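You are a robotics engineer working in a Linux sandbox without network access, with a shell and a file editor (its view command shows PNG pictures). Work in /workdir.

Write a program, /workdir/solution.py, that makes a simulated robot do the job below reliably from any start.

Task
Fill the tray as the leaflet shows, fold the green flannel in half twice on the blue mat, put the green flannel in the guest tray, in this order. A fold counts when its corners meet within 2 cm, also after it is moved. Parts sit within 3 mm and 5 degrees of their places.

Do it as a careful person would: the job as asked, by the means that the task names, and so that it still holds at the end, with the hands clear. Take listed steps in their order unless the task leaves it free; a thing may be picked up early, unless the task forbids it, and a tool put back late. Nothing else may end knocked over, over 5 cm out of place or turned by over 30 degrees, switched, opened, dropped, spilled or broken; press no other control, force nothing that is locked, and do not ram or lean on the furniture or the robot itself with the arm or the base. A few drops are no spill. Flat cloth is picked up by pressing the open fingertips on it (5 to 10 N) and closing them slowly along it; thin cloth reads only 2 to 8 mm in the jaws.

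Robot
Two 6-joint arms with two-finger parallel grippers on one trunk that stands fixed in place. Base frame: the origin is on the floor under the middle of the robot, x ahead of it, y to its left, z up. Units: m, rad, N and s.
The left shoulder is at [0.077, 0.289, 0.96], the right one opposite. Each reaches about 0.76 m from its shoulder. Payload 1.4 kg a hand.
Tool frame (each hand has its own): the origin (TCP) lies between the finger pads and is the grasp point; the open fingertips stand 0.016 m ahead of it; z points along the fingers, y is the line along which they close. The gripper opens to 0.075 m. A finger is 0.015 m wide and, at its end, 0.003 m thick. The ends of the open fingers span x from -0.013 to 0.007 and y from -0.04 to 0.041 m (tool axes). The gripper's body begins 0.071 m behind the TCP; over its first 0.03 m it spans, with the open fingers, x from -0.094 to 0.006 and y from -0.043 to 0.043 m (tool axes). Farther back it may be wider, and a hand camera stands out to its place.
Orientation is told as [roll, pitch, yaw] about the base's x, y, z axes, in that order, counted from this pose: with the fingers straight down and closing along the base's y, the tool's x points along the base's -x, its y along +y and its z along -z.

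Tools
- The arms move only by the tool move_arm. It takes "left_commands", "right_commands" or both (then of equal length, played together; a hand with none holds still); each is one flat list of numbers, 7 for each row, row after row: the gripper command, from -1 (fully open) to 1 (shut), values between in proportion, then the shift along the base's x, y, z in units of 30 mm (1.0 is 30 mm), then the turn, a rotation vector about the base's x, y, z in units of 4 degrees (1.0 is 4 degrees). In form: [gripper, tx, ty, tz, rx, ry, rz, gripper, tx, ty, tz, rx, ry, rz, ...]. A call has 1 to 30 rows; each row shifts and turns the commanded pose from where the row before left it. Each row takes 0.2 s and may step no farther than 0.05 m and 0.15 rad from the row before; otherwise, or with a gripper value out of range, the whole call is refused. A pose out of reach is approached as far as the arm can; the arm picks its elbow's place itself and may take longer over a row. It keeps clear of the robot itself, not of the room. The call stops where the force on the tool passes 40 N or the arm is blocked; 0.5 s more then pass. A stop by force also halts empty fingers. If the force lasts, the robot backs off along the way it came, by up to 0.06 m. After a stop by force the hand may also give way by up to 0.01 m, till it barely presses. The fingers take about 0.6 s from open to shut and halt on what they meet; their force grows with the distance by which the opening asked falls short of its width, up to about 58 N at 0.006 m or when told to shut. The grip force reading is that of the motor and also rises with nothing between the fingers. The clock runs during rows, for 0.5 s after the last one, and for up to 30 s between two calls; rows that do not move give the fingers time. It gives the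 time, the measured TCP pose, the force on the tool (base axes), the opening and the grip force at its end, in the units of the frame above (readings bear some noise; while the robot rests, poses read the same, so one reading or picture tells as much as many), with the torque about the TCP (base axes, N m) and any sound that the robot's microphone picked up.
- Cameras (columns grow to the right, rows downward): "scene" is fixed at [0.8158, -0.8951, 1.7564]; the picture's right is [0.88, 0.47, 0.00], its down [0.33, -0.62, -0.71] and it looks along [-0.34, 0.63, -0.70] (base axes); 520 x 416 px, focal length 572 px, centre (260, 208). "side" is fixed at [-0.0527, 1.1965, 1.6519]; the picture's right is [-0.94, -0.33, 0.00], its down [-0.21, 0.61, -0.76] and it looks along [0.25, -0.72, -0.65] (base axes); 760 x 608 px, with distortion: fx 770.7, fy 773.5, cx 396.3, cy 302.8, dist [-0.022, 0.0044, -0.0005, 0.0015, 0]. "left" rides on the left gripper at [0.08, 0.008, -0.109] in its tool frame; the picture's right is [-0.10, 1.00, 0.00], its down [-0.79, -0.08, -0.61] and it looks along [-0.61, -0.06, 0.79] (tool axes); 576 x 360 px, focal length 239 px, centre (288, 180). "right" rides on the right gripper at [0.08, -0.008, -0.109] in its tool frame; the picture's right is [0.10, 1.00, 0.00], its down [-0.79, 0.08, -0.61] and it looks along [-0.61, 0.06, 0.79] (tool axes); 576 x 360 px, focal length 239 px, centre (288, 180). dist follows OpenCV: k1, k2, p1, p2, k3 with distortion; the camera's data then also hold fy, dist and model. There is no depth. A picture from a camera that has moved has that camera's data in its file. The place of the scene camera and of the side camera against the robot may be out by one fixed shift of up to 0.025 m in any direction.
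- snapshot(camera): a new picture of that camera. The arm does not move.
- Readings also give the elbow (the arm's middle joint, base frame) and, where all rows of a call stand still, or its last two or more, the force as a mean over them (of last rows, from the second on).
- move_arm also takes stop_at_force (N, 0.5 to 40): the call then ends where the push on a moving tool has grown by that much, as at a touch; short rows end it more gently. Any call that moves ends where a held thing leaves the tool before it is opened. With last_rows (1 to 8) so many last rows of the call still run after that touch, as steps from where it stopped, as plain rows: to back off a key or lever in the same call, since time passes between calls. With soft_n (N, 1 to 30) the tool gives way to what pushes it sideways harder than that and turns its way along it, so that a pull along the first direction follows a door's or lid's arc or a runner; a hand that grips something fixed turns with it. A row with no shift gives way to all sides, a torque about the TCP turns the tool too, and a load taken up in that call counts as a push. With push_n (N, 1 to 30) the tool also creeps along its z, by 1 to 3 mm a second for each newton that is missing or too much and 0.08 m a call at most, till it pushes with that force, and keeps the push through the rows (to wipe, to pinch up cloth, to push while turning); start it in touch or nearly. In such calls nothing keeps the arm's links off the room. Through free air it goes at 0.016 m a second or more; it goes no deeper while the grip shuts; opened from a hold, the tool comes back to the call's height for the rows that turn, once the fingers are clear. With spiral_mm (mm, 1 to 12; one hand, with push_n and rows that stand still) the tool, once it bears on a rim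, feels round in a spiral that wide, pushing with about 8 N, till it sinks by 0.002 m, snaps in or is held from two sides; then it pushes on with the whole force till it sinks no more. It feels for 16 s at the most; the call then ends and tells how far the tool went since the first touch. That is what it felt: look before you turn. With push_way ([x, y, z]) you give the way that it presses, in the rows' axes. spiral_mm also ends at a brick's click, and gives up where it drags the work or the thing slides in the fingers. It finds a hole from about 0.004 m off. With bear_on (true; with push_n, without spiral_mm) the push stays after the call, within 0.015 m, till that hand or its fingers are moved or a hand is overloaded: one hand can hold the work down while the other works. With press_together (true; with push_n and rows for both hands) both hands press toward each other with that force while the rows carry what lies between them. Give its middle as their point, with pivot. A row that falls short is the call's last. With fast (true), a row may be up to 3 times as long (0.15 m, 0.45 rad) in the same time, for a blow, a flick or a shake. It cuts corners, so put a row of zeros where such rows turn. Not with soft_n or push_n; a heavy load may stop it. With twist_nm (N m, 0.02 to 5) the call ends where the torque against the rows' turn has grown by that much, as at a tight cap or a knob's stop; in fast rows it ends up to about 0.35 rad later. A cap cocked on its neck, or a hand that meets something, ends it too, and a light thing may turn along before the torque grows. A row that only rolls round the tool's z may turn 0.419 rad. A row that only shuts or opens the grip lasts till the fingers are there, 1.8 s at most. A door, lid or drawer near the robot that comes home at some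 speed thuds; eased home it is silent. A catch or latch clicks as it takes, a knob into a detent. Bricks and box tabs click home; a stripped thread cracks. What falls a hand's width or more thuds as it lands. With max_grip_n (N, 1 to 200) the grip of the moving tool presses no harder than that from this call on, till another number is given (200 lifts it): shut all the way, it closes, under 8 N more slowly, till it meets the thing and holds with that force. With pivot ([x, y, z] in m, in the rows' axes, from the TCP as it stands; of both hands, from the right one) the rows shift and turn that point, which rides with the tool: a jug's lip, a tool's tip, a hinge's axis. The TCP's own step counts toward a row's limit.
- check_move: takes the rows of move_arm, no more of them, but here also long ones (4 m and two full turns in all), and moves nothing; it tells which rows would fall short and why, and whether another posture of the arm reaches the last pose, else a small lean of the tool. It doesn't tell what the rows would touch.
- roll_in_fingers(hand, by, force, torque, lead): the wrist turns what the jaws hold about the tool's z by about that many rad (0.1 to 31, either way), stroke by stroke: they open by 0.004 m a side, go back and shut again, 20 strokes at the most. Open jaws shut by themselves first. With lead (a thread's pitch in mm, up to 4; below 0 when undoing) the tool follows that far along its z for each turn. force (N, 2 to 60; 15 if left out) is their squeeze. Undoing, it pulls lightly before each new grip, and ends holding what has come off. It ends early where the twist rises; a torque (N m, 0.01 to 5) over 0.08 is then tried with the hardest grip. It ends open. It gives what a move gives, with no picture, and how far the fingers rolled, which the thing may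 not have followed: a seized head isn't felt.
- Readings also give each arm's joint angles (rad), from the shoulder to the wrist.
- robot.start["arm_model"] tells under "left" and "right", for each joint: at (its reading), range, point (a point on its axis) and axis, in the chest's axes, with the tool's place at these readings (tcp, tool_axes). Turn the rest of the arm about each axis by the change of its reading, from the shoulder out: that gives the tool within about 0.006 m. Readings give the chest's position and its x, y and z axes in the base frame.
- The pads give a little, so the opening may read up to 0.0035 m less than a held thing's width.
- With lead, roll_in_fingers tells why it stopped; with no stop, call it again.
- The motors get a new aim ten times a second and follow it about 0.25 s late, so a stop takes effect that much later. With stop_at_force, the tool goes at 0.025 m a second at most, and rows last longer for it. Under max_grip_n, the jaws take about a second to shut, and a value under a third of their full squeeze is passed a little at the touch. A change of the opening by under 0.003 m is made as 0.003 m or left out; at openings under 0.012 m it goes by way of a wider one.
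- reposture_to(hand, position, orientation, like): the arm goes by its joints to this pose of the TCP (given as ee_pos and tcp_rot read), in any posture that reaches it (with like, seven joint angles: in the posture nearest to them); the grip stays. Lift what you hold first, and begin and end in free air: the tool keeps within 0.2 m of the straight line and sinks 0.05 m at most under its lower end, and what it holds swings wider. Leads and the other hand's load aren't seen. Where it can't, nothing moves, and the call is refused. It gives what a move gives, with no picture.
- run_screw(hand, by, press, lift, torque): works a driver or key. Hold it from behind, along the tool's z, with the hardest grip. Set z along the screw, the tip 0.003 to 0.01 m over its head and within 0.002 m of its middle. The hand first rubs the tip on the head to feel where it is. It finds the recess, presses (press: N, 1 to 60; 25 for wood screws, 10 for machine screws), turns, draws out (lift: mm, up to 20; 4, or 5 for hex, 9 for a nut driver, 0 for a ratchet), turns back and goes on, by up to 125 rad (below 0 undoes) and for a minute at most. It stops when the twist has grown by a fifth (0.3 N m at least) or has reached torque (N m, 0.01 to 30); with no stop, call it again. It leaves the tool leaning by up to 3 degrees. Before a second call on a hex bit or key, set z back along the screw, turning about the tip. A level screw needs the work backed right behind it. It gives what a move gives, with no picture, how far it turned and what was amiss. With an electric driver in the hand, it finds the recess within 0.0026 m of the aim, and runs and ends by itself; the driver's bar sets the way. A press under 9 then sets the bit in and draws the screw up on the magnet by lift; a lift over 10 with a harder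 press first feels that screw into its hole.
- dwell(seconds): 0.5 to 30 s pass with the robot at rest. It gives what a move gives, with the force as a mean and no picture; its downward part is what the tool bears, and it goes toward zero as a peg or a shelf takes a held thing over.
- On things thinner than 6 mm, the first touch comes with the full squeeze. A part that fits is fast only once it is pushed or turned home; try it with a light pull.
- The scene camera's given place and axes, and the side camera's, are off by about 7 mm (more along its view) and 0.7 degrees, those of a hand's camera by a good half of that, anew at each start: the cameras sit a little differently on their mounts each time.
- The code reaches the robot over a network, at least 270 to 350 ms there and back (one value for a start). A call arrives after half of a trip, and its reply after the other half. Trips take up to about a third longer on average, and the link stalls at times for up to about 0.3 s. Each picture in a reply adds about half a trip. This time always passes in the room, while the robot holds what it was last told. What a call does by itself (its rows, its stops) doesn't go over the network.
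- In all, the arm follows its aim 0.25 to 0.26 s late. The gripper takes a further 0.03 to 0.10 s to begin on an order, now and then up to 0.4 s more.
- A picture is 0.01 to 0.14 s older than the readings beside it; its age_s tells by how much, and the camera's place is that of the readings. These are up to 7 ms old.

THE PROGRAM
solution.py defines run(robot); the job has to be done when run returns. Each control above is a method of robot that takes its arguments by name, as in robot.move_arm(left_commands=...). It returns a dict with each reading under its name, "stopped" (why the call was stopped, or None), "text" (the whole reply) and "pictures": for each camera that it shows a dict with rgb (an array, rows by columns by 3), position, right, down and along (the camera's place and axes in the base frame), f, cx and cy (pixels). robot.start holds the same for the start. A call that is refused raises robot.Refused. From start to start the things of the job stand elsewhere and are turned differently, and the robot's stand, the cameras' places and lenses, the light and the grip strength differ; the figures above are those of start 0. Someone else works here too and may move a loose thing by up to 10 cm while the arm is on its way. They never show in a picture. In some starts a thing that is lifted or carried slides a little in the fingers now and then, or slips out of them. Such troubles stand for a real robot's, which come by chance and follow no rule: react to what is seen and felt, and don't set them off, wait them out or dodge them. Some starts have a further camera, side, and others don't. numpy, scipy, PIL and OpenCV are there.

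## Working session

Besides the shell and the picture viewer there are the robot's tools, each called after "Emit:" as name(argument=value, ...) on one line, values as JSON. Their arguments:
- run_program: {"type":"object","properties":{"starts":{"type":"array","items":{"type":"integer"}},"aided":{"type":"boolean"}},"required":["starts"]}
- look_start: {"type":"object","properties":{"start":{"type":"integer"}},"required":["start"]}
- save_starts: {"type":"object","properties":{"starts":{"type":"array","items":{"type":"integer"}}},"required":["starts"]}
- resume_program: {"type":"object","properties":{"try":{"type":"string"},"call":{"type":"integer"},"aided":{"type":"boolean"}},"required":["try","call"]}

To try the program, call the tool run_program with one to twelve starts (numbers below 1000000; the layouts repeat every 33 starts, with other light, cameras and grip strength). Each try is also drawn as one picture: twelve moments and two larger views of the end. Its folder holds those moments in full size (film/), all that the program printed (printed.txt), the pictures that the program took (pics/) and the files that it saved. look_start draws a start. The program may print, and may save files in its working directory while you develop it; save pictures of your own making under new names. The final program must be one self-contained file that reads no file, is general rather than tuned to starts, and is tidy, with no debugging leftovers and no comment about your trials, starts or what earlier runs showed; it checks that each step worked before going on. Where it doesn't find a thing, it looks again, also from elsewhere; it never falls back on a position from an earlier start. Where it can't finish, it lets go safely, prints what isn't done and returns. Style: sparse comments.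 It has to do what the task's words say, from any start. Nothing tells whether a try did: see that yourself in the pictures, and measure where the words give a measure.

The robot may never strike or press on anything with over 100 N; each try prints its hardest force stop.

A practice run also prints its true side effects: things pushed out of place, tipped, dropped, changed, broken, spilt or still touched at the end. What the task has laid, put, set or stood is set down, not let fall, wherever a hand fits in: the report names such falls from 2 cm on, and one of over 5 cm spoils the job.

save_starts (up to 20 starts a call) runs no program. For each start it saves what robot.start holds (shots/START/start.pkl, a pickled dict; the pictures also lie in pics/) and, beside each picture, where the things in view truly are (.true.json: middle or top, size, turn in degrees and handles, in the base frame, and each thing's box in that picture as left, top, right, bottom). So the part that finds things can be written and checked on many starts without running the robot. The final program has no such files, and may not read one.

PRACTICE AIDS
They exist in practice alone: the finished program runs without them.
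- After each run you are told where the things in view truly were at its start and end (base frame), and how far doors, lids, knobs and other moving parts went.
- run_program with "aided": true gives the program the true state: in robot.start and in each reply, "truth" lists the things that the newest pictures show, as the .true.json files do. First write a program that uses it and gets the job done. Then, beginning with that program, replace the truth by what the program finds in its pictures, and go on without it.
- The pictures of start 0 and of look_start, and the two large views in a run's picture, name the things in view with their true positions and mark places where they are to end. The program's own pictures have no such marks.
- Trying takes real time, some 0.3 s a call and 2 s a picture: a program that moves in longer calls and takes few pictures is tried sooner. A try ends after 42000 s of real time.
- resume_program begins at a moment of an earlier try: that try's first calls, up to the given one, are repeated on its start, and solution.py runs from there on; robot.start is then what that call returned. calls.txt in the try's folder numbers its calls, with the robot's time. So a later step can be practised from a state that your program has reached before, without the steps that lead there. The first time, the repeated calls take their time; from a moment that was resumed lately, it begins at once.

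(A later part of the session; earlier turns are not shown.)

```bash
cd /workdir && cat src/z0.py src/z9.py src/dev.py src/setup.py src/outline.py
```

```text
def flannel(): return true_of('green flannel')
def tell(tag=''):
    t = flannel()
    say(tag, t and {k: t[k] for k in ('centre', 'own_corners', 'top_z', 'lies_open') if k in t})
def begin(robot):
    rig = Rig(robot)
    for t in robot.start.get('truth') or []:
        if t['name'] == 'blue mat': DEV['tray'] = np.array(t.get('top', t.get('centre'))) - [0.025, 0.425, 0]
    rig.first = get_bearings(rig); rig.first = None
    say('world', rig.world.tray, rig.world.mat, DEV.get('tray'))
    return rig
def corners(rig): return np.array([mine(rig, c) for c in flannel()['own_corners']])
def mm(a):
    if isinstance(a, (list, tuple)): return '[' + ' '.join(mm(b) for b in a) + ']'
    if isinstance(a, np.ndarray): return '(' + ','.join(mm(b) for b in a) + ')'
    return '%.0f' % (a * 1000) if isinstance(a, float) else str(a)
def note(tag, f, *a):
    rig = f.rig
    if 'taken' in tag or 'picked' in tag or tag in ('down', 'down2', 'over bay', 'reopening', 'stretched'): rig.picture('scene')
    out = [tag] + [mm(b) for b in a]
    if flannel():
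        c = corners(rig); out += ['| T', mm(c - [0, 0, TABLE]), 'open', flannel().get('lies_open')]
        DEV.setdefault('log', []).append((tag, a, c, {h: (arm.pose, arm.opening) for h, arm in rig.arms.items()}))
        pickle.dump(DEV['log'], open('notes.pkl', 'wb'))
        for arm in rig.arms.values():
            if arm.grip > .9 and arm.opening > .0005:
                d = c - tip_of(arm.pose); k = norm(d).argmin(); out += ['|', arm.hand[0], k, mm(d[k]), 'w%.1f' % (arm.opening * 1000)]
    say(*out)
def spread_of(rig):
    c = corners(rig)[:, :2]
    return mm(np.array([norm(c[i] - c[j]) for i, j in ((0, 1), (1, 2), (2, 3), (3, 0), (0, 2), (1, 3))]))
def resume(robot, path):
    rig, DEV['tray'] = load_rig(robot, '/workdir/runs/' + path)
    return rig

TUNE = dict(xr=0.033, xl=0.039, yr=-0.008, yl=0.003, y2=0.033, d3=0.065, roll=0.55, z=0.02, open=0.022)
def rel(rig, ids):
    c = corners(rig)[ids]
    return mm(c[1:, :2] - c[0, :2]) + ' z' + mm(c[:, 2] - TABLE) + ' max ' + mm(norm(c[:, None, :2] - c[:, :2]).max())
def worst(rig):
    c = corners(rig)[:, :2]; return norm(c[:, None] - c).max()
def peeks(f, arm, spot, heading, tag, ids, ways=((0, 0.15), (0.8, 0.9), (0, 1.0), (-0.8, 0.9))):
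    target = at(spot, f.floor(spot + 0.02 * towards(heading)) + 0.012); ns = []
    for off, tilt in ways:
        v = f.peek([arm], target, heading + off, tilt); ns.append(v and v.n)
    say('peek', tag, *ns, 'ids', *ids)
def one_round(f, rng, ends):
    rig = f.rig
    below = f.fold_once(ends)
    held = [a for a in DEV['log'] if a[0] == 'down'][-1]
    T, T2 = (norm(held[2] - tip_of(held[3][h][0])).argmin() for h in ('right', 'left'))
    ids = [(2 * T - T2) % 4, T, (2 * T2 - T) % 4, T2]
    ways = ((0, 0.15), (0.6, 0.8), (-0.6, 0.8))
    peeks(f, f.left, below[1], -np.pi / 4, 'F1', ids[2:], ways)
    peeks(f, f.right, below[0], np.pi / 4, 'F1', ids[:2], ways)
    rig.park(f.right)
    q = f.survey(0.008).quad()
    c = corners(rig)[ids]; say('F1 T-B', mm(c[1] - c[0]), "T'-B'", mm(c[3] - c[2]), 'B moved', mm(c[[0, 2], :2] - below), 'quad', mm(q - c[0, :2]))
    if max(norm((c[1] - c[0])[:2]), norm((c[3] - c[2])[:2])) > 0.018:
        return f.reopen(q)
    save_rig(rig, DEV['tray'])
    f.fold_again(q)
    q = f.survey(0.014, (0.0,)).quad(); say("F2 T,B',T'", rel(rig, ids), 'quad', mm(q - corners(rig)[ids[0], :2]))
    f.make_way()
    peeks(f, f.right, q[0], np.pi / 4, 'F2', ids)
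    rig.park(f.right)
    if worst(rig) > 0.045: return
    save_rig(rig, DEV['tray'])
    TUNE['d3'] = float(rng.choice([0.045, 0.065]))
    f.stow(q)
    centre = carry(flat_pose(rig.world.tray), at(BAY, 0))[:2]
    q = f.survey(0.022, (centre[1] - f.station[1] - 0.02,)).quad()
    say("BAY T,B',T'", rel(rig, ids), 'quad', mm(q - centre), 'd3', mm(TUNE['d3']))
    peeks(f, f.left, q[3], -np.pi / 4, 'BAY', ids)
def cloth_lab(rig, until):
    f = Flannel(rig)
    rng = np.random.default_rng(int(rig.world.tray[0] * 1e6))
    say('station', f.station, f.mat_corner)
    tries, o = 0, None
    while DEV['t'] < until:
        try:
            if o is None or not o.near_edge(): o = f.survey(0.005 + 0.005 * f.folds, more=True)
            ends = o.near_edge(); note('SURVEY', f, ends and [c.tip - f.station for c in ends], o.area / SHEET ** 2)
            if ends is None or tries > 2 or f.folds:
                tries = 0; o = f.spread(o); continue
            tries += 1; o = None
            if not f.corner_pinch(f.right, ends[0]):
                f.hand_over(ends[0]); note('handed over', f); continue
            one_round(f, rng, ends); tries = 0
        except Trouble as e:
            note('TROUBLE', f, str(e), [t.name for t in traceback.extract_tb(e.__traceback__)[1:5]]); o = None
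            with contextlib.suppress(Trouble): f.recover()
def fake_fill(rig):
    tray = Fixtures(rig.world)
    for part in kit(tray):
        part.put(part.seat, tray); rig.things.append(part)
    return rig
def run(robot):
    cloth_lab(fake_fill(begin(robot)), 1150)


# ---- development hooks
import pickle, time, traceback, atexit
np.set_printoptions(precision=4, suppress=True, linewidth=170)
LOG = []
def say(*a):
    with open('say.txt', 'a') as f: print(f'[{DEV["n"]} {DEV["t"]:.0f}s]', *a, file=f)
DEV = dict(n=0, t=0.0, truth=None, views=0)
_call, _picture, _place = Rig.call, Rig.picture, Rig.place_view
def call_(self, control, **kw):
    r = _call(self, control, **kw); DEV['n'] += 1; DEV['t'] = r['t']; DEV['text'] = r['text']
    if r['stopped'] or 'out of reach' in r['text']:
        say('STOP', r['stopped'], [l for l in r['text'].split('\n') if 'reach' in l or 'sound' in l or 'heard' in l], {h: tip_of(a.pose).round(3) for h, a in self.arms.items() if a.grip > .9})
    return r
class Spy:
    def __init__(s, robot): s.r = robot; s.start = robot.start; s.Refused = robot.Refused; DEV['truth'] = robot.start.get('truth')
    def __getattr__(s, n): return getattr(s.r, n)
    def snapshot(s, camera):
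        r = s.r.snapshot(camera=camera); DEV['n'] += 1; DEV['truth'] = r.get('truth'); return r
def picture_(self, camera):
    v = _picture(self, camera); v.n = DEV['n']; v.truth = DEV['truth']; v.camera = camera
    if camera not in self.arms: keep(v)
    return v
def keep(v):
    d = {k: w for k, w in v.__dict__.items() if k not in ('colour', 'light', 'blue', 'rgb', 'free', 'hues', 'maps')}
    d['png'] = cv2.imencode('.png', v.rgb)[1]
    with open('views.pkl', 'ab') as f: pickle.dump(d, f)
def place_(self, v):
    _place(self, v); v.world = (self.world.tray.copy(), self.world.mat.copy()); v.cast = np.median(self.casts[v.camera], 0) if self.casts.get(v.camera) else np.zeros(2); keep(v); return v
Rig.call, Rig.picture, Rig.place_view = call_, picture_, place_
def true_of(name):
    return next((t for t in DEV['truth'] or [] if t['name'] == name and 'centre' in t), None)
_run = run
def run(robot):
    t = time.process_time()
    try: _run(Spy(robot))
    except Exception:
        say(traceback.format_exc())
    say('cpu', time.process_time() - t)

def rebuild(name): return object.__new__(globals()[name])
class Saver(pickle.Pickler):
    def persistent_id(s, o):
        if isinstance(o, type) and globals().get(o.__name__) is o and o.__module__ == Rig.__module__: return o.__name__
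        for n in ('TUBE', 'DISH', 'SOAP', 'POT', 'CANDLE', 'LID'):
            if o is globals().get(n, s): return n
        if isinstance(o, Spy): return 'robot'
def save_rig(rig, extra=None):
    with open(f'rig_{DEV["n"]}.pkl', 'wb') as f: Saver(f).dump((rig, extra, DEV['n']))
def load_rig(robot, path):
    u = type('U', (pickle.Unpickler,), {'persistent_load': lambda s, n: robot if n == 'robot' else globals()[n]})(open(path, 'rb'))
    rig, extra, DEV['n'] = u.load()
    return rig, extra
def mine(rig, p):
    """true point -> my frame"""
    t = DEV['tray']
    return np.asarray(p, float) + at(rig.world.tray[:2] - t[:2], 0)


# ---------------------------------------------------------------- getting the bearings

def get_bearings(rig):
    """Find mat and tray, and learn from them where the hands and their cameras truly are."""
    for hand, arm in rig.arms.items():
        rig.swing(arm, [ik(hand, PARKED[hand])], opening=JAW)
    views = [rig.picture(camera) for camera in rig.cameras]
    scans = [(scan_table(v, False, (0.45, 0.0), (0.25, 0.3)), scan_table(v, True, (0.47, 0.35), (0.25, 0.4))) for v in views]
    (tray, _), (mat, _) = max(scans, key=lambda scan: scan[0][1] + scan[1][1])
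    rig.world = World(tray, mat)
    for hand, arm in rig.arms.items():
        for k, (offset, distance, lean, spin, swerve) in enumerate((((0.0, 0.06), 0.36, 0.15, 0, 0), ((0.03, 0.0), 0.3, 0.2, 0.9, -0.3),
                                                                    ((0.0, 0.05), 0.3, 0.2, -0.9, 0.3), ((0.06, 0.0), 0.27, 0.55, 0, 0))):
            for more in np.arange(0, 0.6, 0.1):
                pose = watching(hand, at(rig.world.tray[:2] + offset, TABLE + 0.02), distance, lean + more, spin, swerve)
                pose[0][2] = max(pose[0][2], 0.9)
                if arm.reaches(pose, 0.08):
                    break
            rig.swing(arm, [arm.joints_for(pose)], rest=1)
            view = rig.picture(hand)
            if k == 0:
                arm.mount = fit_mount([view, View(rig.robot.start['pictures'][hand])], arm.given_mount)
            rig.place_view(view)
        stretched = np.array([-SIDE[hand] * facing(hand, rig.world.tray) - 0.25, 0.95, 0.6, 1.43, np.pi / 2, 0.0])
        rig.swing(arm, [stretched], rest=1)
        rig.look(arm)
        rig.swing(arm, [ik(hand, PARKED[hand])])
    return views


# ---------------------------------------------------------------- seeing the flannel

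SHEET = 0.31


def greenness(view):
    gr, gb = view.hues[..., 0], view.hues[..., 1]
    return np.minimum(np.minimum(gr, gb - 0.04), gr + 0.8 * gb - 0.17)


def greyness(view):
    grey = (norm(view.hues - np.float32([-0.04, 0.06])) < 0.11) | ((view.light < 0.2 * np.median(view.light)) & (greenness(view) < 0))
    return cv2.dilate(cv2.morphologyEx(grey.astype(np.uint8), cv2.MORPH_OPEN, np.ones((5, 5))), np.ones((3, 3)))


def cloth_map(views, points):
    """For points in the room: whether the views all show flannel there, and whether none of them sees the place."""
    score = np.full(points.shape[:-1], np.inf, np.float32)
    for view in views:
        uv = view.project(points)
        seen = view.sees(uv) & (view.local(points)[..., 2] > 0.03) & (sample(greyness(view), uv) == 0)
        score = np.where(seen, np.minimum(score, sample(greenness(view), uv)), score)
    hidden = np.isinf(score)
    return cv2.morphologyEx(((score > 0) & ~hidden).astype(np.uint8), cv2.MORPH_OPEN, np.ones((3, 3))), hidden


def main_patch(mask, cell=None):
    """The biggest patch of a mask, or the fair-sized one that comes nearest to a cell."""
    count, labels, stats, _ = cv2.connectedComponentsWithStats(mask)
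    areas = np.r_[0, stats[1:, cv2.CC_STAT_AREA]]
    cells = np.argwhere(areas[labels] > 150)
    if cell is None or not len(cells):
        return (labels == max(areas.argmax(), 1)).astype(np.uint8)
    return (labels == labels[tuple(cells[norm(cells - cell).argmin()])]).astype(np.uint8)


def fit_line(points):
    centre = points.mean(0)
    _, spread, axes = np.linalg.svd(points - centre, full_matrices=False)
    return centre, axes[0] * np.sign(axes[0] @ (points[-1] - points[0])), spread[1] / np.sqrt(len(points))


def cross2(a, b):
    return a[..., 0] * b[..., 1] - a[..., 1] * b[..., 0]


def left_of(way):
    return np.array([-way[1], way[0]])


def towards(angle):
    return np.array([np.cos(angle), np.sin(angle)])


class Corner:
    """A bend of the outline, with lines fitted to its two legs."""

    def __init__(self, outline, k):
        count = len(outline.points)
        legs = [fit_line(outline.points[(k + way * np.arange(5, 24)) % count]) for way in (1, -1)]
        (a, self.first, bent_a), (b, self.second, bent_b) = legs
        self.angle = np.arctan2(cross2(self.first, self.second), self.first @ self.second) % (2 * np.pi)
        self.inward = unit(self.first + self.second) if self.angle < 2.4 else -outline.normals[k]
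        meeting = a + self.first * cross2(b - a, self.second) / max(cross2(self.first, self.second), 0.1)
        self.blunt = norm(outline.points - meeting).min()
        self.bent = max(bent_a, bent_b)
        self.seen = not outline.hidden[(k + np.arange(-15, 16)) % count].any()
        self.square = self.seen and abs(self.angle - np.pi / 2) < 0.3 and self.blunt < 0.0095 and self.bent < 0.002
        self.tip = meeting + 0.004 * self.inward if self.square else outline.points[k]


class Outline:
    """The flannel's outline from above, counterclockwise."""

    STEP = 0.002

    def __init__(self, world, views, height=0.005, near=None):
        self.origin = world.mat[:2] - MAT_HALF - [0.1, 0.28]
        xs, ys = (o + self.STEP * np.arange(n) for o, n in zip(self.origin, (320, 470)))
        cloth, self.unseen = cloth_map(views, np.stack(np.broadcast_arrays(xs[:, None], ys[None], TABLE + height), -1))
        patch = main_patch(cloth, None if near is None else (near - self.origin) / self.STEP)
        self.mask = ndimage.binary_fill_holes(patch).astype(np.uint8)
        self.area = self.mask.sum() * self.STEP ** 2
        self.found = self.area > 0.002
        if not self.found:
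            return
        cells = max(cv2.findContours(self.mask, cv2.RETR_EXTERNAL, cv2.CHAIN_APPROX_NONE)[0], key=len)[:, 0, ::-1]
        if cross2(cells, np.roll(cells, -1, 0)).sum() < 0:
            cells = cells[::-1]
        ring = ndimage.gaussian_filter1d(self.origin + self.STEP * cells, 1.0, axis=0, mode='wrap')
        lengths = np.r_[0, np.cumsum(norm(np.roll(ring, -1, 0) - ring))]
        marks = np.arange(0, lengths[-1], self.STEP)
        points = np.column_stack([np.interp(marks, lengths[:-1], ring[:, k], period=lengths[-1]) for k in (0, 1)])
        self.normals = unit(np.roll(points, 4, 0) - np.roll(points, -4, 0))[:, ::-1] * [-1, 1]
        self.points = points + 0.5 * self.STEP * self.normals
        self.hidden = self.lookup(ndimage.binary_dilation(self.unseen, iterations=2), self.points)
        self.inside = self.origin + self.STEP * np.argwhere(self.mask)
        self.centre = self.inside.mean(0)

    def lookup(self, grid, points):
        i, j = np.clip(np.round((points - self.origin) / self.STEP).astype(int), 0, np.array(grid.shape) - 1).T
        return grid[i, j]

    def corners(self):
        back, on = self.points - np.roll(self.points, 9, 0), np.roll(self.points, -9, 0) - self.points
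        bend = np.arctan2(cross2(back, on), (back * on).sum(1))
        return [Corner(self, k) for k in np.flatnonzero((bend > 0.7) & (bend == ndimage.maximum_filter1d(bend, 21, mode='wrap')))]

    def grips(self, merit):
        """Places on the rim to pinch, best first; corners, and square ones above all, count for more."""
        rated = [(merit(c.tip) + (0.06 if c.square else 0.02), c) for c in self.corners()]
        rated += [(merit(self.points[k]), Corner(self, k)) for k in range(0, len(self.points), 12)]
        return [corner for _, corner in sorted(rated, key=lambda pair: -pair[0]) if corner.seen]

    def corner_near(self, spot, inward, within):
        """The square corner that opens that way, near a spot; or None."""
        corners = self.corners() if self.found else []
        fitting = [c for c in corners if c.square and c.inward @ unit(inward) > 0.85 and norm(c.tip - spot) < within]
        return min(fitting, key=lambda c: norm(c.tip - spot), default=None)

    def near_edge(self):
        """The corners at the right and left end of a whole edge that lies toward the robot, or None."""
        for right, left in itertools.permutations([c for c in self.corners() if c.square], 2):
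            along = unit(left.tip - right.tip)
            ahead = -left_of(along)
            straight = ((self.points - right.tip) @ ahead).min() > -0.025
            square = min(right.inward @ unit(ahead + along), left.inward @ unit(ahead - along)) > 0.93
            if -0.04 < norm(left.tip - right.tip) - SHEET < 0.018 and along[1] > 0.8 and straight and square and self.area > 0.48 * SHEET ** 2:
                return right, left
        return None

    def quad(self):
        """Where lines along its four sides meet: near right, far right, far left, near left."""
        yaw = wrap(np.radians(cv2.minAreaRect(self.points.astype(np.float32))[2]), np.pi / 2)
        lines = []
        for k in range(4):
            out = towards(yaw + (k - 1) * np.pi / 2)
            along = self.points @ left_of(out)
            middle = np.abs(along - (along.max() + along.min()) / 2) < np.ptp(along) / 2 - 0.02
            side = middle & ~self.hidden & (self.normals @ out > 0.8) & ((self.points - self.centre) @ out > 0)
            if side.sum() < 15:
                raise Trouble('the folded flannel has no four sides')
            lines.append(fit_line(self.points[side])[:2])
        return np.array([a + u * cross2(b - a, v) / cross2(u, v) for (a, u), (b, v) in zip(lines[-1:] + lines, lines)])
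```

```bash
cd /workdir && cat src/rig.py; cat tools/o2.py tools/c1.py tools/seq.py tools/env.py
```

```text
# ---------------------------------------------------------------- room to move

def box_distance(points, pose, half):
    d = np.abs((points - pose[0]) @ pose[1]) - half
    return norm(np.maximum(d, 0)) + np.minimum(d.max(-1), 0)


@functools.lru_cache(None)
def hand_balls(hand, opening):
    """The hand as balls (x, y, z, radius) in the tool's frame."""
    balls = []
    for z in (0.016, 0.012, 0.007, 0.0, -0.008, -0.016, -0.025, -0.033, -0.04, -0.048, -0.06, -0.07):
        far, thick = (np.interp(-z, -FINGER[:, 0], FINGER[:, k]) for k in (1, 2))
        for x in np.linspace(far, FINGER_NEAR, 2 + int(-far / 0.009)):
            balls += [(x, side * (opening / 2 + y), z, 0.0) for side in (-1, 1) for y in (0, thick)]
    balls += [(x, y, z, 0.008) for x in np.linspace(-0.087, -0.002, 6) for y in np.linspace(-0.04, 0.04, 6) for z in (-0.066, -0.082)]
    balls += [(-0.044, 0, z, 0.035) for z in (-0.11, -0.14, -0.17)]
    balls += [(x, 0.006 * SIDE[hand], -0.117, 0.01) for x in (0.0, 0.015, 0.03, 0.045, 0.06)]
    return np.array(balls + [(0.085, 0.008 * SIDE[hand], -0.117, 0.024)])


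def link_balls(hand, q):
    shoulder, elbow, wrist, centre = chain(hand, q)[1][1:5]
    balls = [np.r_[a + (b - a) * s, 0.04] for a, b in ((shoulder, elbow), (elbow, wrist)) for s in (0.4, 0.6, 0.8, 1.0)]
    return np.array(balls + [np.r_[wrist, 0.05], np.r_[centre, 0.05]])


BULKY_HAND = np.array([[-0.044, 0, -0.12, 0.04], [-0.044, 0, -0.07, 0.068], [-0.02, 0.025, -0.03, 0.035], [-0.02, -0.025, -0.03, 0.035],
                       [0, 0, 0, 0.025], [0.085, 0, -0.117, 0.034], [0.035, 0, -0.117, 0.025]])


def moved_balls(pose, balls):
    return np.c_[carry(pose, balls[:, :3]), balls[:, 3]]


PLATE = (np.array([0.0375, 0.0, 0.87]), np.eye(3)), np.array([0.1175, 0.42, 0.027])


def robot_distance(points):
    d = box_distance(points, *PLATE) - 0.008
    for hand in SIDE:
        d = np.minimum(d, norm(points - arm_base(hand) + [0, 0, 0.02]) - 0.07)
    return d


def tray_distance(points, tray):
    local = (points - at(tray, TABLE)) @ rz(tray[2])
    xy, z = local[..., :2], local[..., 2]
    d = box_distance(local, (np.zeros(3), np.eye(3)), np.r_[TRAY_HALF, TRAY_HIGH])
    return np.maximum(d, np.minimum(BAY_HALF - np.abs(xy - BAY).max(-1), z - BAY_FLOOR))


def floor_at(xy, tray):
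    """The height of table or tray at these places."""
    local = (xy - tray[:2]) @ rz(tray[2])[:2, :2]
    return TABLE + np.where(np.all(np.abs(local - BAY) < BAY_HALF, -1), BAY_FLOOR, TRAY_HIGH) * np.all(np.abs(local) < TRAY_HALF, -1)


def leaflet_distance(points, tray):
    x, y, z = np.moveaxis((points - at(tray, TABLE)) @ rz(tray[2]), -1, 0)
    foot = np.interp(y, (-0.25, -0.2), (0.32, 0.24))
    return np.maximum(np.maximum(0.83 * (foot - x) + 0.56 * z, y - 0.23), z - 0.27)


def laundry_distance(points, mat):
    x, y, z = np.moveaxis((points - at(mat, TABLE)) @ rz(mat[2]), -1, 0)
    return np.maximum(z - 0.06, np.minimum(0.28 - y, np.maximum(0.2 - x, -y)))


# ---------------------------------------------------------------- the robot

PARKED = {hand: (np.array([0.24, 0.56 * SIDE[hand], 0.99]), tool_rot(0.9 * SIDE[hand], 0.2)) for hand in SIDE}


def spline(waypoints, lengths, pace):
    """Rows along a chain of legs, gentle at both ends; a leg is a function of its share."""
    ends = np.cumsum(lengths)
    total = max(ends[-1], 1e-6)
    count = max(2, int(np.ceil(total / pace + min(2.0, total / pace * 2))))
    speed = np.minimum(np.minimum(np.arange(count) + 0.5, np.arange(count)[::-1] + 0.3) / 2, 1)
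    out = []
    for s in np.cumsum(speed) / speed.sum() * total:
        k = min(np.searchsorted(ends, s), len(ends) - 1)
        out.append(waypoints[k](1 - (ends[k] - s) / max(lengths[k], 1e-9)))
    return out


def stride(a, b):
    d = gap(a, b)
    return max(norm(d[:3]), 0.3 * norm(d[3:]))


class Arm:
    def __init__(self, hand, reading):
        self.hand = hand
        self.flaws = FLAW_MEAN
        self.sense, self.drift = np.zeros(6), np.zeros(6)
        self.q = None
        self.hear(reading)
        self.aim, self.unsure = self.read, True
        self.load = np.zeros((0, 4))
        self.grip = 1 - 2 * min(self.opening / JAW, 1)
        self.given_mount = compose(invert(self.read), View(reading['pictures'][hand]).given)
        self.mount, self.mounts_read = self.given_mount, 1

    def hear(self, reading):
        get = lambda name: np.array(reading[f'{self.hand}_{name}'], float)
        q = np.delete(get('joint angles'), 2)
        if self.q is not None:
            self.sense = np.clip(self.sense + (q - self.q) / 0.003 * (np.abs(q - self.q) > 0.0025), -1, 1)
        self.q = q
        self.read = get('ee_pos'), Rot.from_euler('xyz', get('tcp_rot')).as_matrix() @ DOWN
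        self.opening, self.force = float(get('opening')), get('contact_force')

    @property
    def pose(self):
        return nudged(flawed(self.hand, self.flaws, self.read, self.q, self.sense)[0], self.drift)

    def pose_at(self, q):
        return flawed(self.hand, self.flaws, fk(self.hand, q), q, np.zeros(6))[0]

    def joints_for(self, pose):
        return joints_for(self.hand, self.flaws, pose)

    def reaches(self, pose, margin=0.03):
        return slack(self.joints_for(pose)) > margin

    def command_for(self, pose):
        if not self.reaches(pose, -0.02):
            pose = self.leaning(pose, most=0.2, margin=-0.02)
        if pose is None:
            raise Trouble(f'the {self.hand} arm does not reach there')
        return fk(self.hand, self.joints_for(pose))

    def aimed_joints(self):
        q = ik(self.hand, self.aim)
        return self.q if q is None else q

    def aimed(self):
        return self.pose_at(self.aimed_joints())

    def give(self, pose):
        """How far the fingertips yield upward per newton."""
        tool, points, axes = chain(self.hand, self.joints_for(pose))
        return (cross(axes, tip_of(tool) - points)[:, 2] ** 2 / JOINT_STIFFNESS).sum()

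    def leaning(self, pose, toward=None, most=1.8, margin=0.04, least=0.0):
        """The pose, leant outward about its fingertips as far as it takes to reach it; None if that does not help."""
        way = rz(facing(self.hand, pose[0]) if toward is None else toward)
        for lean in np.arange(least, most, 0.025):
            leant = tip_pose(tip_of(pose), way @ ry(-lean) @ way.T @ pose[1])
            if self.reaches(leant, margin):
                return leant
        return None


class Rig:
    def __init__(self, robot):
        self.robot = robot
        self.arms = {hand: Arm(hand, robot.start) for hand in SIDE}
        self.cameras = [name for name in ('scene', 'side') if name in robot.start['pictures']]
        self.world = None
        self.things = []
        self.lowest, self.heap = TABLE, 0.0
        self.casts = {}
        self.stopped = None

    def call(self, control, **arguments):
        reply = getattr(self.robot, control)(**arguments)
        for arm in self.arms.values():
            arm.hear(reply)
        self.stopped = reply['stopped']
        return reply

    def send(self, commands, grips=None, rest=0, **options):
        """Play commanded poses, hand by hand; true if the call was not stopped."""
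        count = max(len(poses) for poses in commands.values()) + rest
        rows = {}
        for hand, poses in commands.items():
            arm = self.arms[hand]
            poses = [arm.aim] + list(poses)
            poses += poses[-1:] * (count + 1 - len(poses))
            grip = np.broadcast_to((grips or {}).get(hand, arm.grip), count)
            rows[hand] = np.c_[grip, [gap(b, a) for a, b in zip(poses, poses[1:])]]
            arm.aim, arm.grip = poses[-1], float(grip[-1])
        sizes = np.max([np.maximum(norm(r[:, 1:4]) / 0.049, norm(r[:, 4:]) / 0.147) for r in rows.values()], 0)
        parts = (sizes / (3 if options.get('fast') else 1)).astype(int) + 1
        count = parts.sum()
        for hand, r in rows.items():
            rows[hand] = np.repeat(np.c_[r[:, 0], r[:, 1:] / parts[:, None] / np.repeat([0.03, np.radians(4)], 3)], parts, 0)
        for k in range(0, count, 30):
            reply = self.call('move_arm', **{f'{hand}_commands': r[k:k + 30].ravel().tolist() for hand, r in rows.items()}, **options)
            lost = self.stopped or 'out of reach' in reply['text']
            if lost or 'push_n' in options:
                for hand in SIDE if self.stopped else rows:
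                    self.arms[hand].aim, self.arms[hand].unsure = self.arms[hand].read, not (self.stopped and hand in rows)
            if lost:
                return False
        return True

    def follow(self, paths, pace=0.04, grips=None, rest=0, **options):
        """Move the hands together along straight legs through true poses."""
        chains = {hand: [self.arms[hand].aimed()] + list(poses) for hand, poses in paths.items()}
        legs = range(max(map(len, chains.values())) - 1)
        lengths = [max(stride(c[k], c[k + 1]) for c in chains.values()) for k in legs]
        rows = spline([lambda s, k=k: {hand: between(c[k], c[k + 1], s) for hand, c in chains.items()} for k in legs], lengths, pace)
        return self.send({hand: [self.arms[hand].command_for(row[hand]) for row in rows] for hand in paths}, grips, rest, **options)

    def line(self, arm, *poses, pace=0.03, opening=None, **options):
        grips = None if opening is None else {arm.hand: 1 - 2 * opening / JAW}
        return self.follow({arm.hand: poses}, pace, grips, **options)

    def swing(self, arm, joints, pace=0.04, opening=None, **options):
        """Move through joint postures."""
        if arm.unsure:
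            self.anchor(arm)
        arm.drift = np.zeros(6)
        qs = [arm.aimed_joints()] + list(joints)
        dense = [a + (b - a) * s for a, b in zip(qs, qs[1:]) for s in np.linspace(0, 1, 8, endpoint=False)] + qs[-1:]
        poses = [fk(arm.hand, q) for q in dense]
        legs = [lambda s, a=a, b=b: fk(arm.hand, a + (b - a) * s) for a, b in zip(dense, dense[1:])]
        rows = spline(legs, [stride(a, b) for a, b in zip(poses, poses[1:])], pace)
        return self.send({arm.hand: rows}, None if opening is None else {arm.hand: 1 - 2 * opening / JAW}, **options)

    def anchor(self, arm):
        """Make the commanded pose a known one."""
        p, R = arm.aim = arm.read
        arm.unsure = False
        try:
            self.call('reposture_to', hand=arm.hand, position=p.tolist(), orientation=Rot.from_matrix(R @ DOWN).as_euler('xyz').tolist())
        except self.robot.Refused:
            pass

    def clearance(self, arm, qs, opening=None, floor=None, ignore=(), load=True, alone=False):
        """The least room that arm, hand and load have in these postures."""
        shape = hand_balls(arm.hand, round(max(arm.opening, 0) if opening is None else opening, 3))
        shape = np.vstack([shape, arm.load]) if load else shape
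        hand = np.vstack([moved_balls(arm.pose_at(q), shape) for q in qs])
        links = np.vstack([link_balls(arm.hand, q) for q in qs])
        balls = np.vstack([hand, links])
        points, tray = balls[:, :3], self.world.tray
        rooms = [tray_distance(points, tray), leaflet_distance(points, tray), laundry_distance(points, self.world.mat)]
        rooms += [thing.distance(points) for thing in self.things if thing not in ignore and thing.base is not arm]
        rooms.append(points[:, 2] - (self.lowest if floor is None else floor))
        if self.heap:
            rooms.append(box_distance(points, flat_pose(self.world.mat), np.r_[MAT_HALF - 0.02, self.heap]))
        room = min((np.min(rooms, 0) - balls[:, 3]).min(), (robot_distance(hand[:, :3]) - hand[:, 3]).min())
        if alone:
            return room
        other = next(a for a in self.arms.values() if a is not arm)
        other_links = link_balls(other.hand, other.q)
        other_balls = np.vstack([moved_balls(other.pose, BULKY_HAND), other_links])
        between_arms = (norm(points[:, None] - other_balls[:, :3]) - other_balls[:, 3] - balls[:, 3:]).min() - 0.02
        return min(room, between_arms, norm(links[:, None, :3] - other_links[:, :3]).min() - 0.17)

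    def way(self, arm, start, goal, opening=None):
        """Postures that lead from one to the other with room to spare, or None."""
        wanted = min(0.025, self.clearance(arm, [start], opening), self.clearance(arm, [goal], opening)) - 0.003

        def raised(q, z, inward):
            p, R = arm.pose_at(q)
            p = at(p[:2] + inward * unit(arm_base(arm.hand)[:2] - p[:2]), max(p[2], TABLE + z))
            pose = arm.leaning((p, R), most=1.0)
            return pose and arm.joints_for(pose)

        routes = [[]]
        for inward, z in itertools.product((0, 0.06, -0.06), (0.1, 0.14, 0.18, 0.24, 0.3)):
            a, b = raised(start, z, inward), raised(goal, z, inward)
            routes += [[a], [b], [a, b]]
        for route in routes:
            if any(q is None for q in route):
                continue
            qs = [start] + route + [goal]
            steps = [max(2, int(stride(fk(arm.hand, a), fk(arm.hand, b)) / 0.015)) for a, b in zip(qs, qs[1:])]
            dense = [a + (b - a) * s for a, b, n in zip(qs, qs[1:], steps) for s in np.arange(1, n + 1) / n]
            if all(self.clearance(arm, dense[k::3], opening) > wanted for k in range(min(3, len(dense)))):
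                return qs[1:]
        return None

    def travel(self, arm, pose, opening=None, pace=0.042, **options):
        goal = arm.joints_for(pose)
        if slack(goal) < 0:
            raise Trouble(f'the {arm.hand} arm does not reach there')
        widest = max(arm.opening, opening or 0)
        route = self.way(arm, arm.aimed_joints(), goal, widest)
        if route is None:
            raise Trouble(f'no free way for the {arm.hand} arm')
        return self.swing(arm, route, pace, opening, **options)

    def park(self, arm):
        for _ in range(3):
            with contextlib.suppress(Trouble):
                if self.travel(arm, PARKED[arm.hand]):
                    return
            higher = arm.leaning(shifted(arm.pose, 0.03 * UP), most=0.5, margin=0.0)
            if higher:
                self.line(arm, higher)
        raise Trouble(f'the {arm.hand} arm cannot get back')

    def jaws(self, arm, opening, rows=1, **options):
        widths = np.linspace(arm.opening, opening, rows + 1)[1:]
        return self.send({arm.hand: [arm.aim] * rows}, {arm.hand: 1 - 2 * widths / JAW}, **options)

    def picture(self, camera):
        view = View(self.robot.snapshot(camera=camera)['pictures'][camera])
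        view.camera = camera
        if camera in self.arms:
            arm = self.arms[camera]
            arm.mounts_read += 1
            arm.given_mount = between(arm.given_mount, compose(invert(arm.read), view.given), 1 / arm.mounts_read)
            view.hand, view.opening = camera, arm.opening
            view.state = compose(view.given, invert(arm.given_mount)), arm.q, arm.sense
        return view

    def place_view(self, view):
        arm = self.arms[view.hand]
        view.mount = arm.mount
        view.mask_gripper(arm.mount, view.opening)
        free = view.free.copy()
        view.tray_met = self.world.sight(view, [solid for thing in self.things for solid in thing.solids()])
        view.tool = compose(view.pose, invert(arm.mount))
        self.balance(view)
        view.free = free
        for each in self.arms.values():
            each.flaws = self.world.flaws(each.hand)
        arm.drift = np.zeros(6)
        arm.drift = gap(view.tool, arm.pose)
        return view

    def balance(self, view):
        """Take out the camera's colour cast, as judged by the mat."""
        logs = np.log(cv2.GaussianBlur(view.colour, (0, 0), 0.8))
        hues = logs[..., 1:2] - logs[..., ::2]
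        spots = np.array(list(itertools.product(np.linspace(-0.95, 0.95, 40), repeat=2))) * MAT_HALF
        spots = carry(flat_pose(self.world.mat), np.c_[spots, np.zeros(len(spots))])
        uv = view.project(spots[view.local(spots)[:, 2] > 0.05])
        found = sample(hues, np.vstack([uv[view.sees(uv)], [0, 0]]))[:-1]
        found = found[found[:, 0] - found[:, 1] > 0.2]
        casts = self.casts.setdefault(view.camera, [])
        if len(found) > 150:
            casts.append(np.median(found, 0) - MAT_HUES)
        view.hues = hues - (np.median(casts, 0) if casts else np.zeros(2)).astype(np.float32)

    def look(self, arm):
        return self.place_view(self.picture(arm.hand))

    def inspect(self, arm, target, distance, leans=(0.0, 1.2), swerves=(0, 0.5, -0.5), spin=0.0, opening=JAW):
        """Look at a place from as steeply above as the arm can."""
        for lean, swerve in itertools.product(np.arange(*leans, 0.1), swerves):
            pose = watching(arm.hand, target, distance, lean, spin, swerve)
            q = arm.joints_for(pose)
            if slack(q) > 0.05 and self.clearance(arm, [q], opening) > 0.02:
                self.travel(arm, pose, opening)
                return self.look(arm)
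        raise Trouble(f'the {arm.hand} hand finds no place to look from')


def facing(hand, point):
    return bearing(point[:2] - arm_base(hand)[:2])


def watching(hand, target, distance, lean, spin=0.0, swerve=0.0, off_axis=0.33):
    """The tool pose whose camera sees the target from that far, in the clear part of its picture."""
    R = tool_rot(facing(hand, target) + swerve, lean, spin)
    return target - R @ (np.array([0.08, 0, -0.109]) + distance * np.array([-np.sin(off_axis), 0, np.cos(off_axis)])), R
from o1 import *
import re
def survey_views(run,s,n):
    V=[v for v in views(f'{run}_start{s}',range(n-5,n+1)) if v.camera=='left']
    return V[-3:]
if __name__=='__main__':
    run,tag,idx=sys.argv[1:4]; ims=[];lab=[]
    for s in sys.argv[4].split(','):
        ns=[int(m.group(1)) for l in open(f'/workdir/runs/{run}_start{s}/say.txt') for m in [re.match(r'\[(\d+) \d+s\] '+tag,l)] if m]
        for k in idx.split(','):
            if int(k)>=len(ns): continue
            n=ns[int(k)]; V=survey_views(run,s,n); w=types.SimpleNamespace(tray=V[-1].world[0],mat=V[-1].world[1]); o=Outline(w,V)
            ims.append(draw(o,V,w,int(s),.0016)); lab.append(f'{s}:{n}')
    sheet(ims,min(5,len(ims)),'../v/a.png',1,lab)
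from vw import *
def tcorners(v,s):
    t=[t for t in v.truth if t['name']=='green flannel'][0]; T=truth(s); tray=np.array(T['blue mat']['top'])-[.025,.425,0]
    w=v.world[0]; return np.array([rz(w[2])@(np.array(c)-at(tray,0))+at(w,0) for c in t['own_corners']])
def crop(v,c,half,size,gain=True):
    u=v.project(c); s=2*half*v.focal[0]/v.local(c)[2]/size
    M=np.array([[s,0,u[0]-s*size/2],[0,s,u[1]-s*size/2]])
    im=cv2.warpAffine(v.rgb,M,(size,size),flags=cv2.WARP_INVERSE_MAP|cv2.INTER_CUBIC)
    if gain: im=np.clip(im*(150/np.percentile(im[...,1],70)),0,255).astype(np.uint8)
    return im,(lambda uv:(uv-M[:,2])/s)
if __name__=='__main__':
    ims=[];lab=[]; half=float(sys.argv[1])
    for a in sys.argv[2:]:
        run,s,ns=a.split(':')
        for v in views(f'{run}_start{s}',[int(n) for n in ns.split(',')]):
            C=tcorners(v,int(s)); near=C[norm(C-v.pose[0])<norm(C-v.pose[0]).min()+.1]; im,f=crop(v,np.median(near,0),half,330)
            for u,col in zip(f(v.project(C)),((255,0,0),(255,255,0),(0,255,255),(255,0,255))): cv2.circle(im,tuple(np.round(u).astype(int)),2,col,-1)
            ims.append(im[::-1,::-1]); lab.append(f'{s}:{v.n}')
    sheet(ims,min(5,len(ims)),'../v/a.png',1,lab)
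import sys,re,glob
for f in sorted(glob.glob(f'/workdir/runs/{sys.argv[1]}_start*/say.txt')):
    out=[]
    for l in open(f):
        m=re.match(r'\[(\d+) (\d+)s\] (.*)',l)
        if not m: continue
        n,t,b=m.groups()
        if b.startswith('kite'): out.append('k'+b.split()[1])
        elif b.startswith('corner taken'): out.append('R'+''.join(re.findall(r'\| r \d \S+ w([\d.]+)',b)))
        elif b.startswith('stretched'): out.append('s'+b.split()[2])
        elif b.startswith('triangle'): out.append('^'+b.split()[2][:2])
        elif b.startswith('picked'): out.append(('t' if 'top' in b[:12] else 'p')+''.join(re.findall(r'\| l \d \S+ w([\d.]+)',b)))
        elif b.startswith('handed'): out.append('hand')
        elif b.startswith('trailed'): out.append(('+' if 'True' in b.split()[1] else '-')+b.split()[2][:2])
        elif b.startswith('SURVEY'): out.append(f'S{n}'+('' if 'None' in b.split()[1] else '*'))
        elif b.startswith('TROUBLE'): out.append('!'+'_'.join(b.split('[')[0].split()[2:7]))
        elif b.startswith('F1 '): out.append('F1')
        elif b.startswith('F2 T'): out.append('F2')
        elif b.startswith('BAY T'): out.append('BAY')
        elif b.startswith('reopening'): out.append('reopen')
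    print(f.split('/')[-2][4:],' '.join(out))
import sys; sys.path[:0]=['/workdir/tools']
from sheet import *
def use(*names):
    g=sys._getframe(1).f_globals
    for n in names: exec(compile(open(f'/workdir/src/{n}.py').read(),f'/workdir/src/{n}.py','exec'),g)
np.set_printoptions(precision=4,suppress=True,linewidth=170)
def ortho(v,x0,x1,y0,y1,z,res,img=None):
    xs=np.arange(x1,x0,-res); ys=np.arange(y1,y0,-res)
    P=np.stack(np.broadcast_arrays(xs[:,None],ys[None],z),-1)
    uv=v.project(P).astype(np.float32)
    return cv2.remap(v.rgb if img is None else img,uv,None,cv2.INTER_CUBIC)
```

```bash
cd /workdir/tools && python3 seq.py 046 | cut -c1-700
```

```text
start0 S36 p6.5 k352 R4.5 s277 -47 !flannel_is_not_in_the S85 p4.3 k346 R4.5 s277 -37 !flannel_lies_out_of_reach S127 p8.0 k261 p3.0 k396 R3.5 s279 -54 p5.5 s230 +87 S195* F1 F2 BAY S291 t11.5 k144 p8.5 k166 p7.7 k220 p4.3 k362 R4.3 s278 -53 p2.5 s230 -39 S392 p2.2 k379 R8.0 p6.7 k336 R3.5 s273 -40 p4.0 s207 +77
start10 S36 p4.7 k326 p6.8 k331 R5.4 s274 -50 p8.3 s192 -80 !free_way_for_the_left S111 p6.5 k334 R5.0 s272 -58 p4.2 s227 -67 p4.8 s227 +63 S181* F1 reopen s273 S247 p2.3 k373 R6.3 s278 -65 p4.0 s231 -51 p4.5 s230 -54 p5.0 s235 +94 S335* F1 F2 BAY S430 t8.5 k282 p7.2 k285 p4.3 k371 R3.3 s281 -44 p4.0 s235 -41 p7.6 s232 -35 p7.9 s197 -39 p7.4 s234 -72
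start11 S34 p6.7 k357 R4.5 s276 -54 p3.5 s230 -81 p3.8 s230 +49 S104* p3.5 hand S119 p2.6 k383 k382 R5.1 s273 -50 p5.1 s224 -63 p4.8 s228 -37 p4.8 s228 -45 p4.8 s229 -30 S240 p3.8 k354 R7.0 s275 -59 p3.8 s229 +73 S292* F1 F2 BAY S392 t8.3 k187 p7.0 k267 p7.0 k272 p3.5 k398 R3.8 s280 -54 p3.2 s232 +81
start15 S34 p2.4 k392 R6.8 s276 -62 p3.7 s229 +72 S86* !lower_half_does_not_lie s241 S128 p7.5 k254 p6.8 k354 R4.1 s274 -42 p3.7 s229 +89 S195* !lower_half_does_not_lie s266 S237* F1 F2 BAY S329 t7.8 k262 p4.1 k291 p4.1 k292 p8.2 k291 p3.7 k348 R7.5 !corner_of_the_flannel_came
start2 S36 p2.5 k363 R3.1 s274 -47 p2.8 s219 -77 p4.0 s228 -40 p7.1 s230 -35 p7.4 s230 -32 S148 p2.8 k355 R4.7 s274 -64 p5.3 s228 -45 p4.0 s230 -26 p10.9 s230 -26 S242 t7.1 k343 R6.5 s277 -37 p3.1 s233 +88 S294* F1 F2 BAY S391 t8.7 k249 p6.8 k295 p6.8 k274 p6.5 k252 p3.7 k379 R7.7 !corner_of_the_flannel_came
start20 S34 p6.7 k362 k364 R3.1 s274 -57 p2.8 s218 -74 p6.4 s229 -38 p8.1 s230 -54 !flannel_lies_out_of_reach S135 p7.0 k334 R4.5 s279 -50 p7.6 s190 -76 p5.9 s227 -70 p6.2 s234 -38 p4.8 s231 -59 S249 p3.9 k369 R3.6 s282 -58 p3.9 s228 -76 p4.2 s234 -76 t5.3 s218 -63 p6.7 s235 -39 S365 p6.7 k321 p6.2 k404 R3.4 s282 -54 p3.6 s237 +90 S430* F1 F2 BAY
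start27 S34 p6.5 k376 R4.7 s273 -58 p7.9 s227 -50 p2.9 s222 -52 p3.2 s229 +10 S123* !lower_half_does_not_lie s266 S165* F1 reopen s266 S225 p4.3 k279 p6.5 k383 R6.1 s269 -34 p4.0 s223 -31 S298 p4.0 k319 p3.2 k410 R4.0 s275 -54 p4.0 s224 +81 S365* F1 F2 BAY
start31 S34 p6.8 k330 p4.1 k326 k321 R6.1 s272 -57 p4.8 s225 -75 p3.7 s227 -42 p4.8 s229 -36 p6.5 s231 -43 S166 p6.5 k351 R3.1 s274 -53 p3.7 s229 +78 S218* !corner_is_doubled s271 S243* !lower_half_does_not_lie s272 S287 p2.4 k349 R7.8 p10.2 t3.4 k293 p4.4 k358 R6.5 s276 -48 p3.7 s224 -54 p3.7 s232 -42 p5.4 s230 -54 p5.4 s229 -39
start5 S34 p6.9 k358 R4.6 s274 -47 p5.0 s229 -80 p4.0 s228 -72 p5.3 s230 -41 p4.2 s217 -46 S146 p4.3 k398 k391 R7.3 s276 -56 p3.9 s223 +72 S205* F1 reopen s272 S267 p5.7 k342 R5.3 s278 -51 p3.4 s230 +85 S319* !corner_is_doubled s273 S344* F1 F2 BAY
start6 S34 p6.9 k356 R8.2 p8.1 k358 R8.1 p8.7 k328 R4.4 s275 -60 p6.4 s229 +99 S130* F1 F2 BAY S227 t10.4 k142 p8.2 k195 p7.3 k303 p3.6 k361 R7.0 s277 -58 p3.6 s224 +66 S322* F1 reopen s273 S386 p4.6 k368 R3.9 s276 -43 p5.9 s231 -40 p7.3 s228 -38 p4.2 s223 +91
start8 S34 !flannel_is_not_in_the S50 p6.8 k346 R3.6 s274 +56 S84* p3.6 hand S101* F1 F2 BAY S196 t8.6 k190 p7.7 k214 p5.0 k378 R3.6 s271 -44 p6.7 s211 -56 p4.3 s227 -42 p4.0 s232 -35 p7.0 s232 -35 S342 p4.5 k351 R4.9 s275 -45 p4.0 s213 -31 p4.9 s163 -35 p3.4 s233 -41 !flannel_lies_out_of_reach
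start9 S36 p7.0 k352 R2.5 s274 -52 p5.5 s227 -86 p7.0 s228 -43 p7.0 s228 -32 p11.2 s226 -33 S148 p7.0 k322 p6.3 k370 R8.3 p8.5 k275 p6.7 k334 R6.5 s274 -58 p3.5 s222 +80 S250* F1 F2 BAY S345 t7.7 k277 p7.5 k298 p6.5 k299 p5.3 k375 R4.0 s276 -47 p5.7 s228 -55 p5.5 s221 -65 p5.0 s229 -53 p4.0 s231 -55
```

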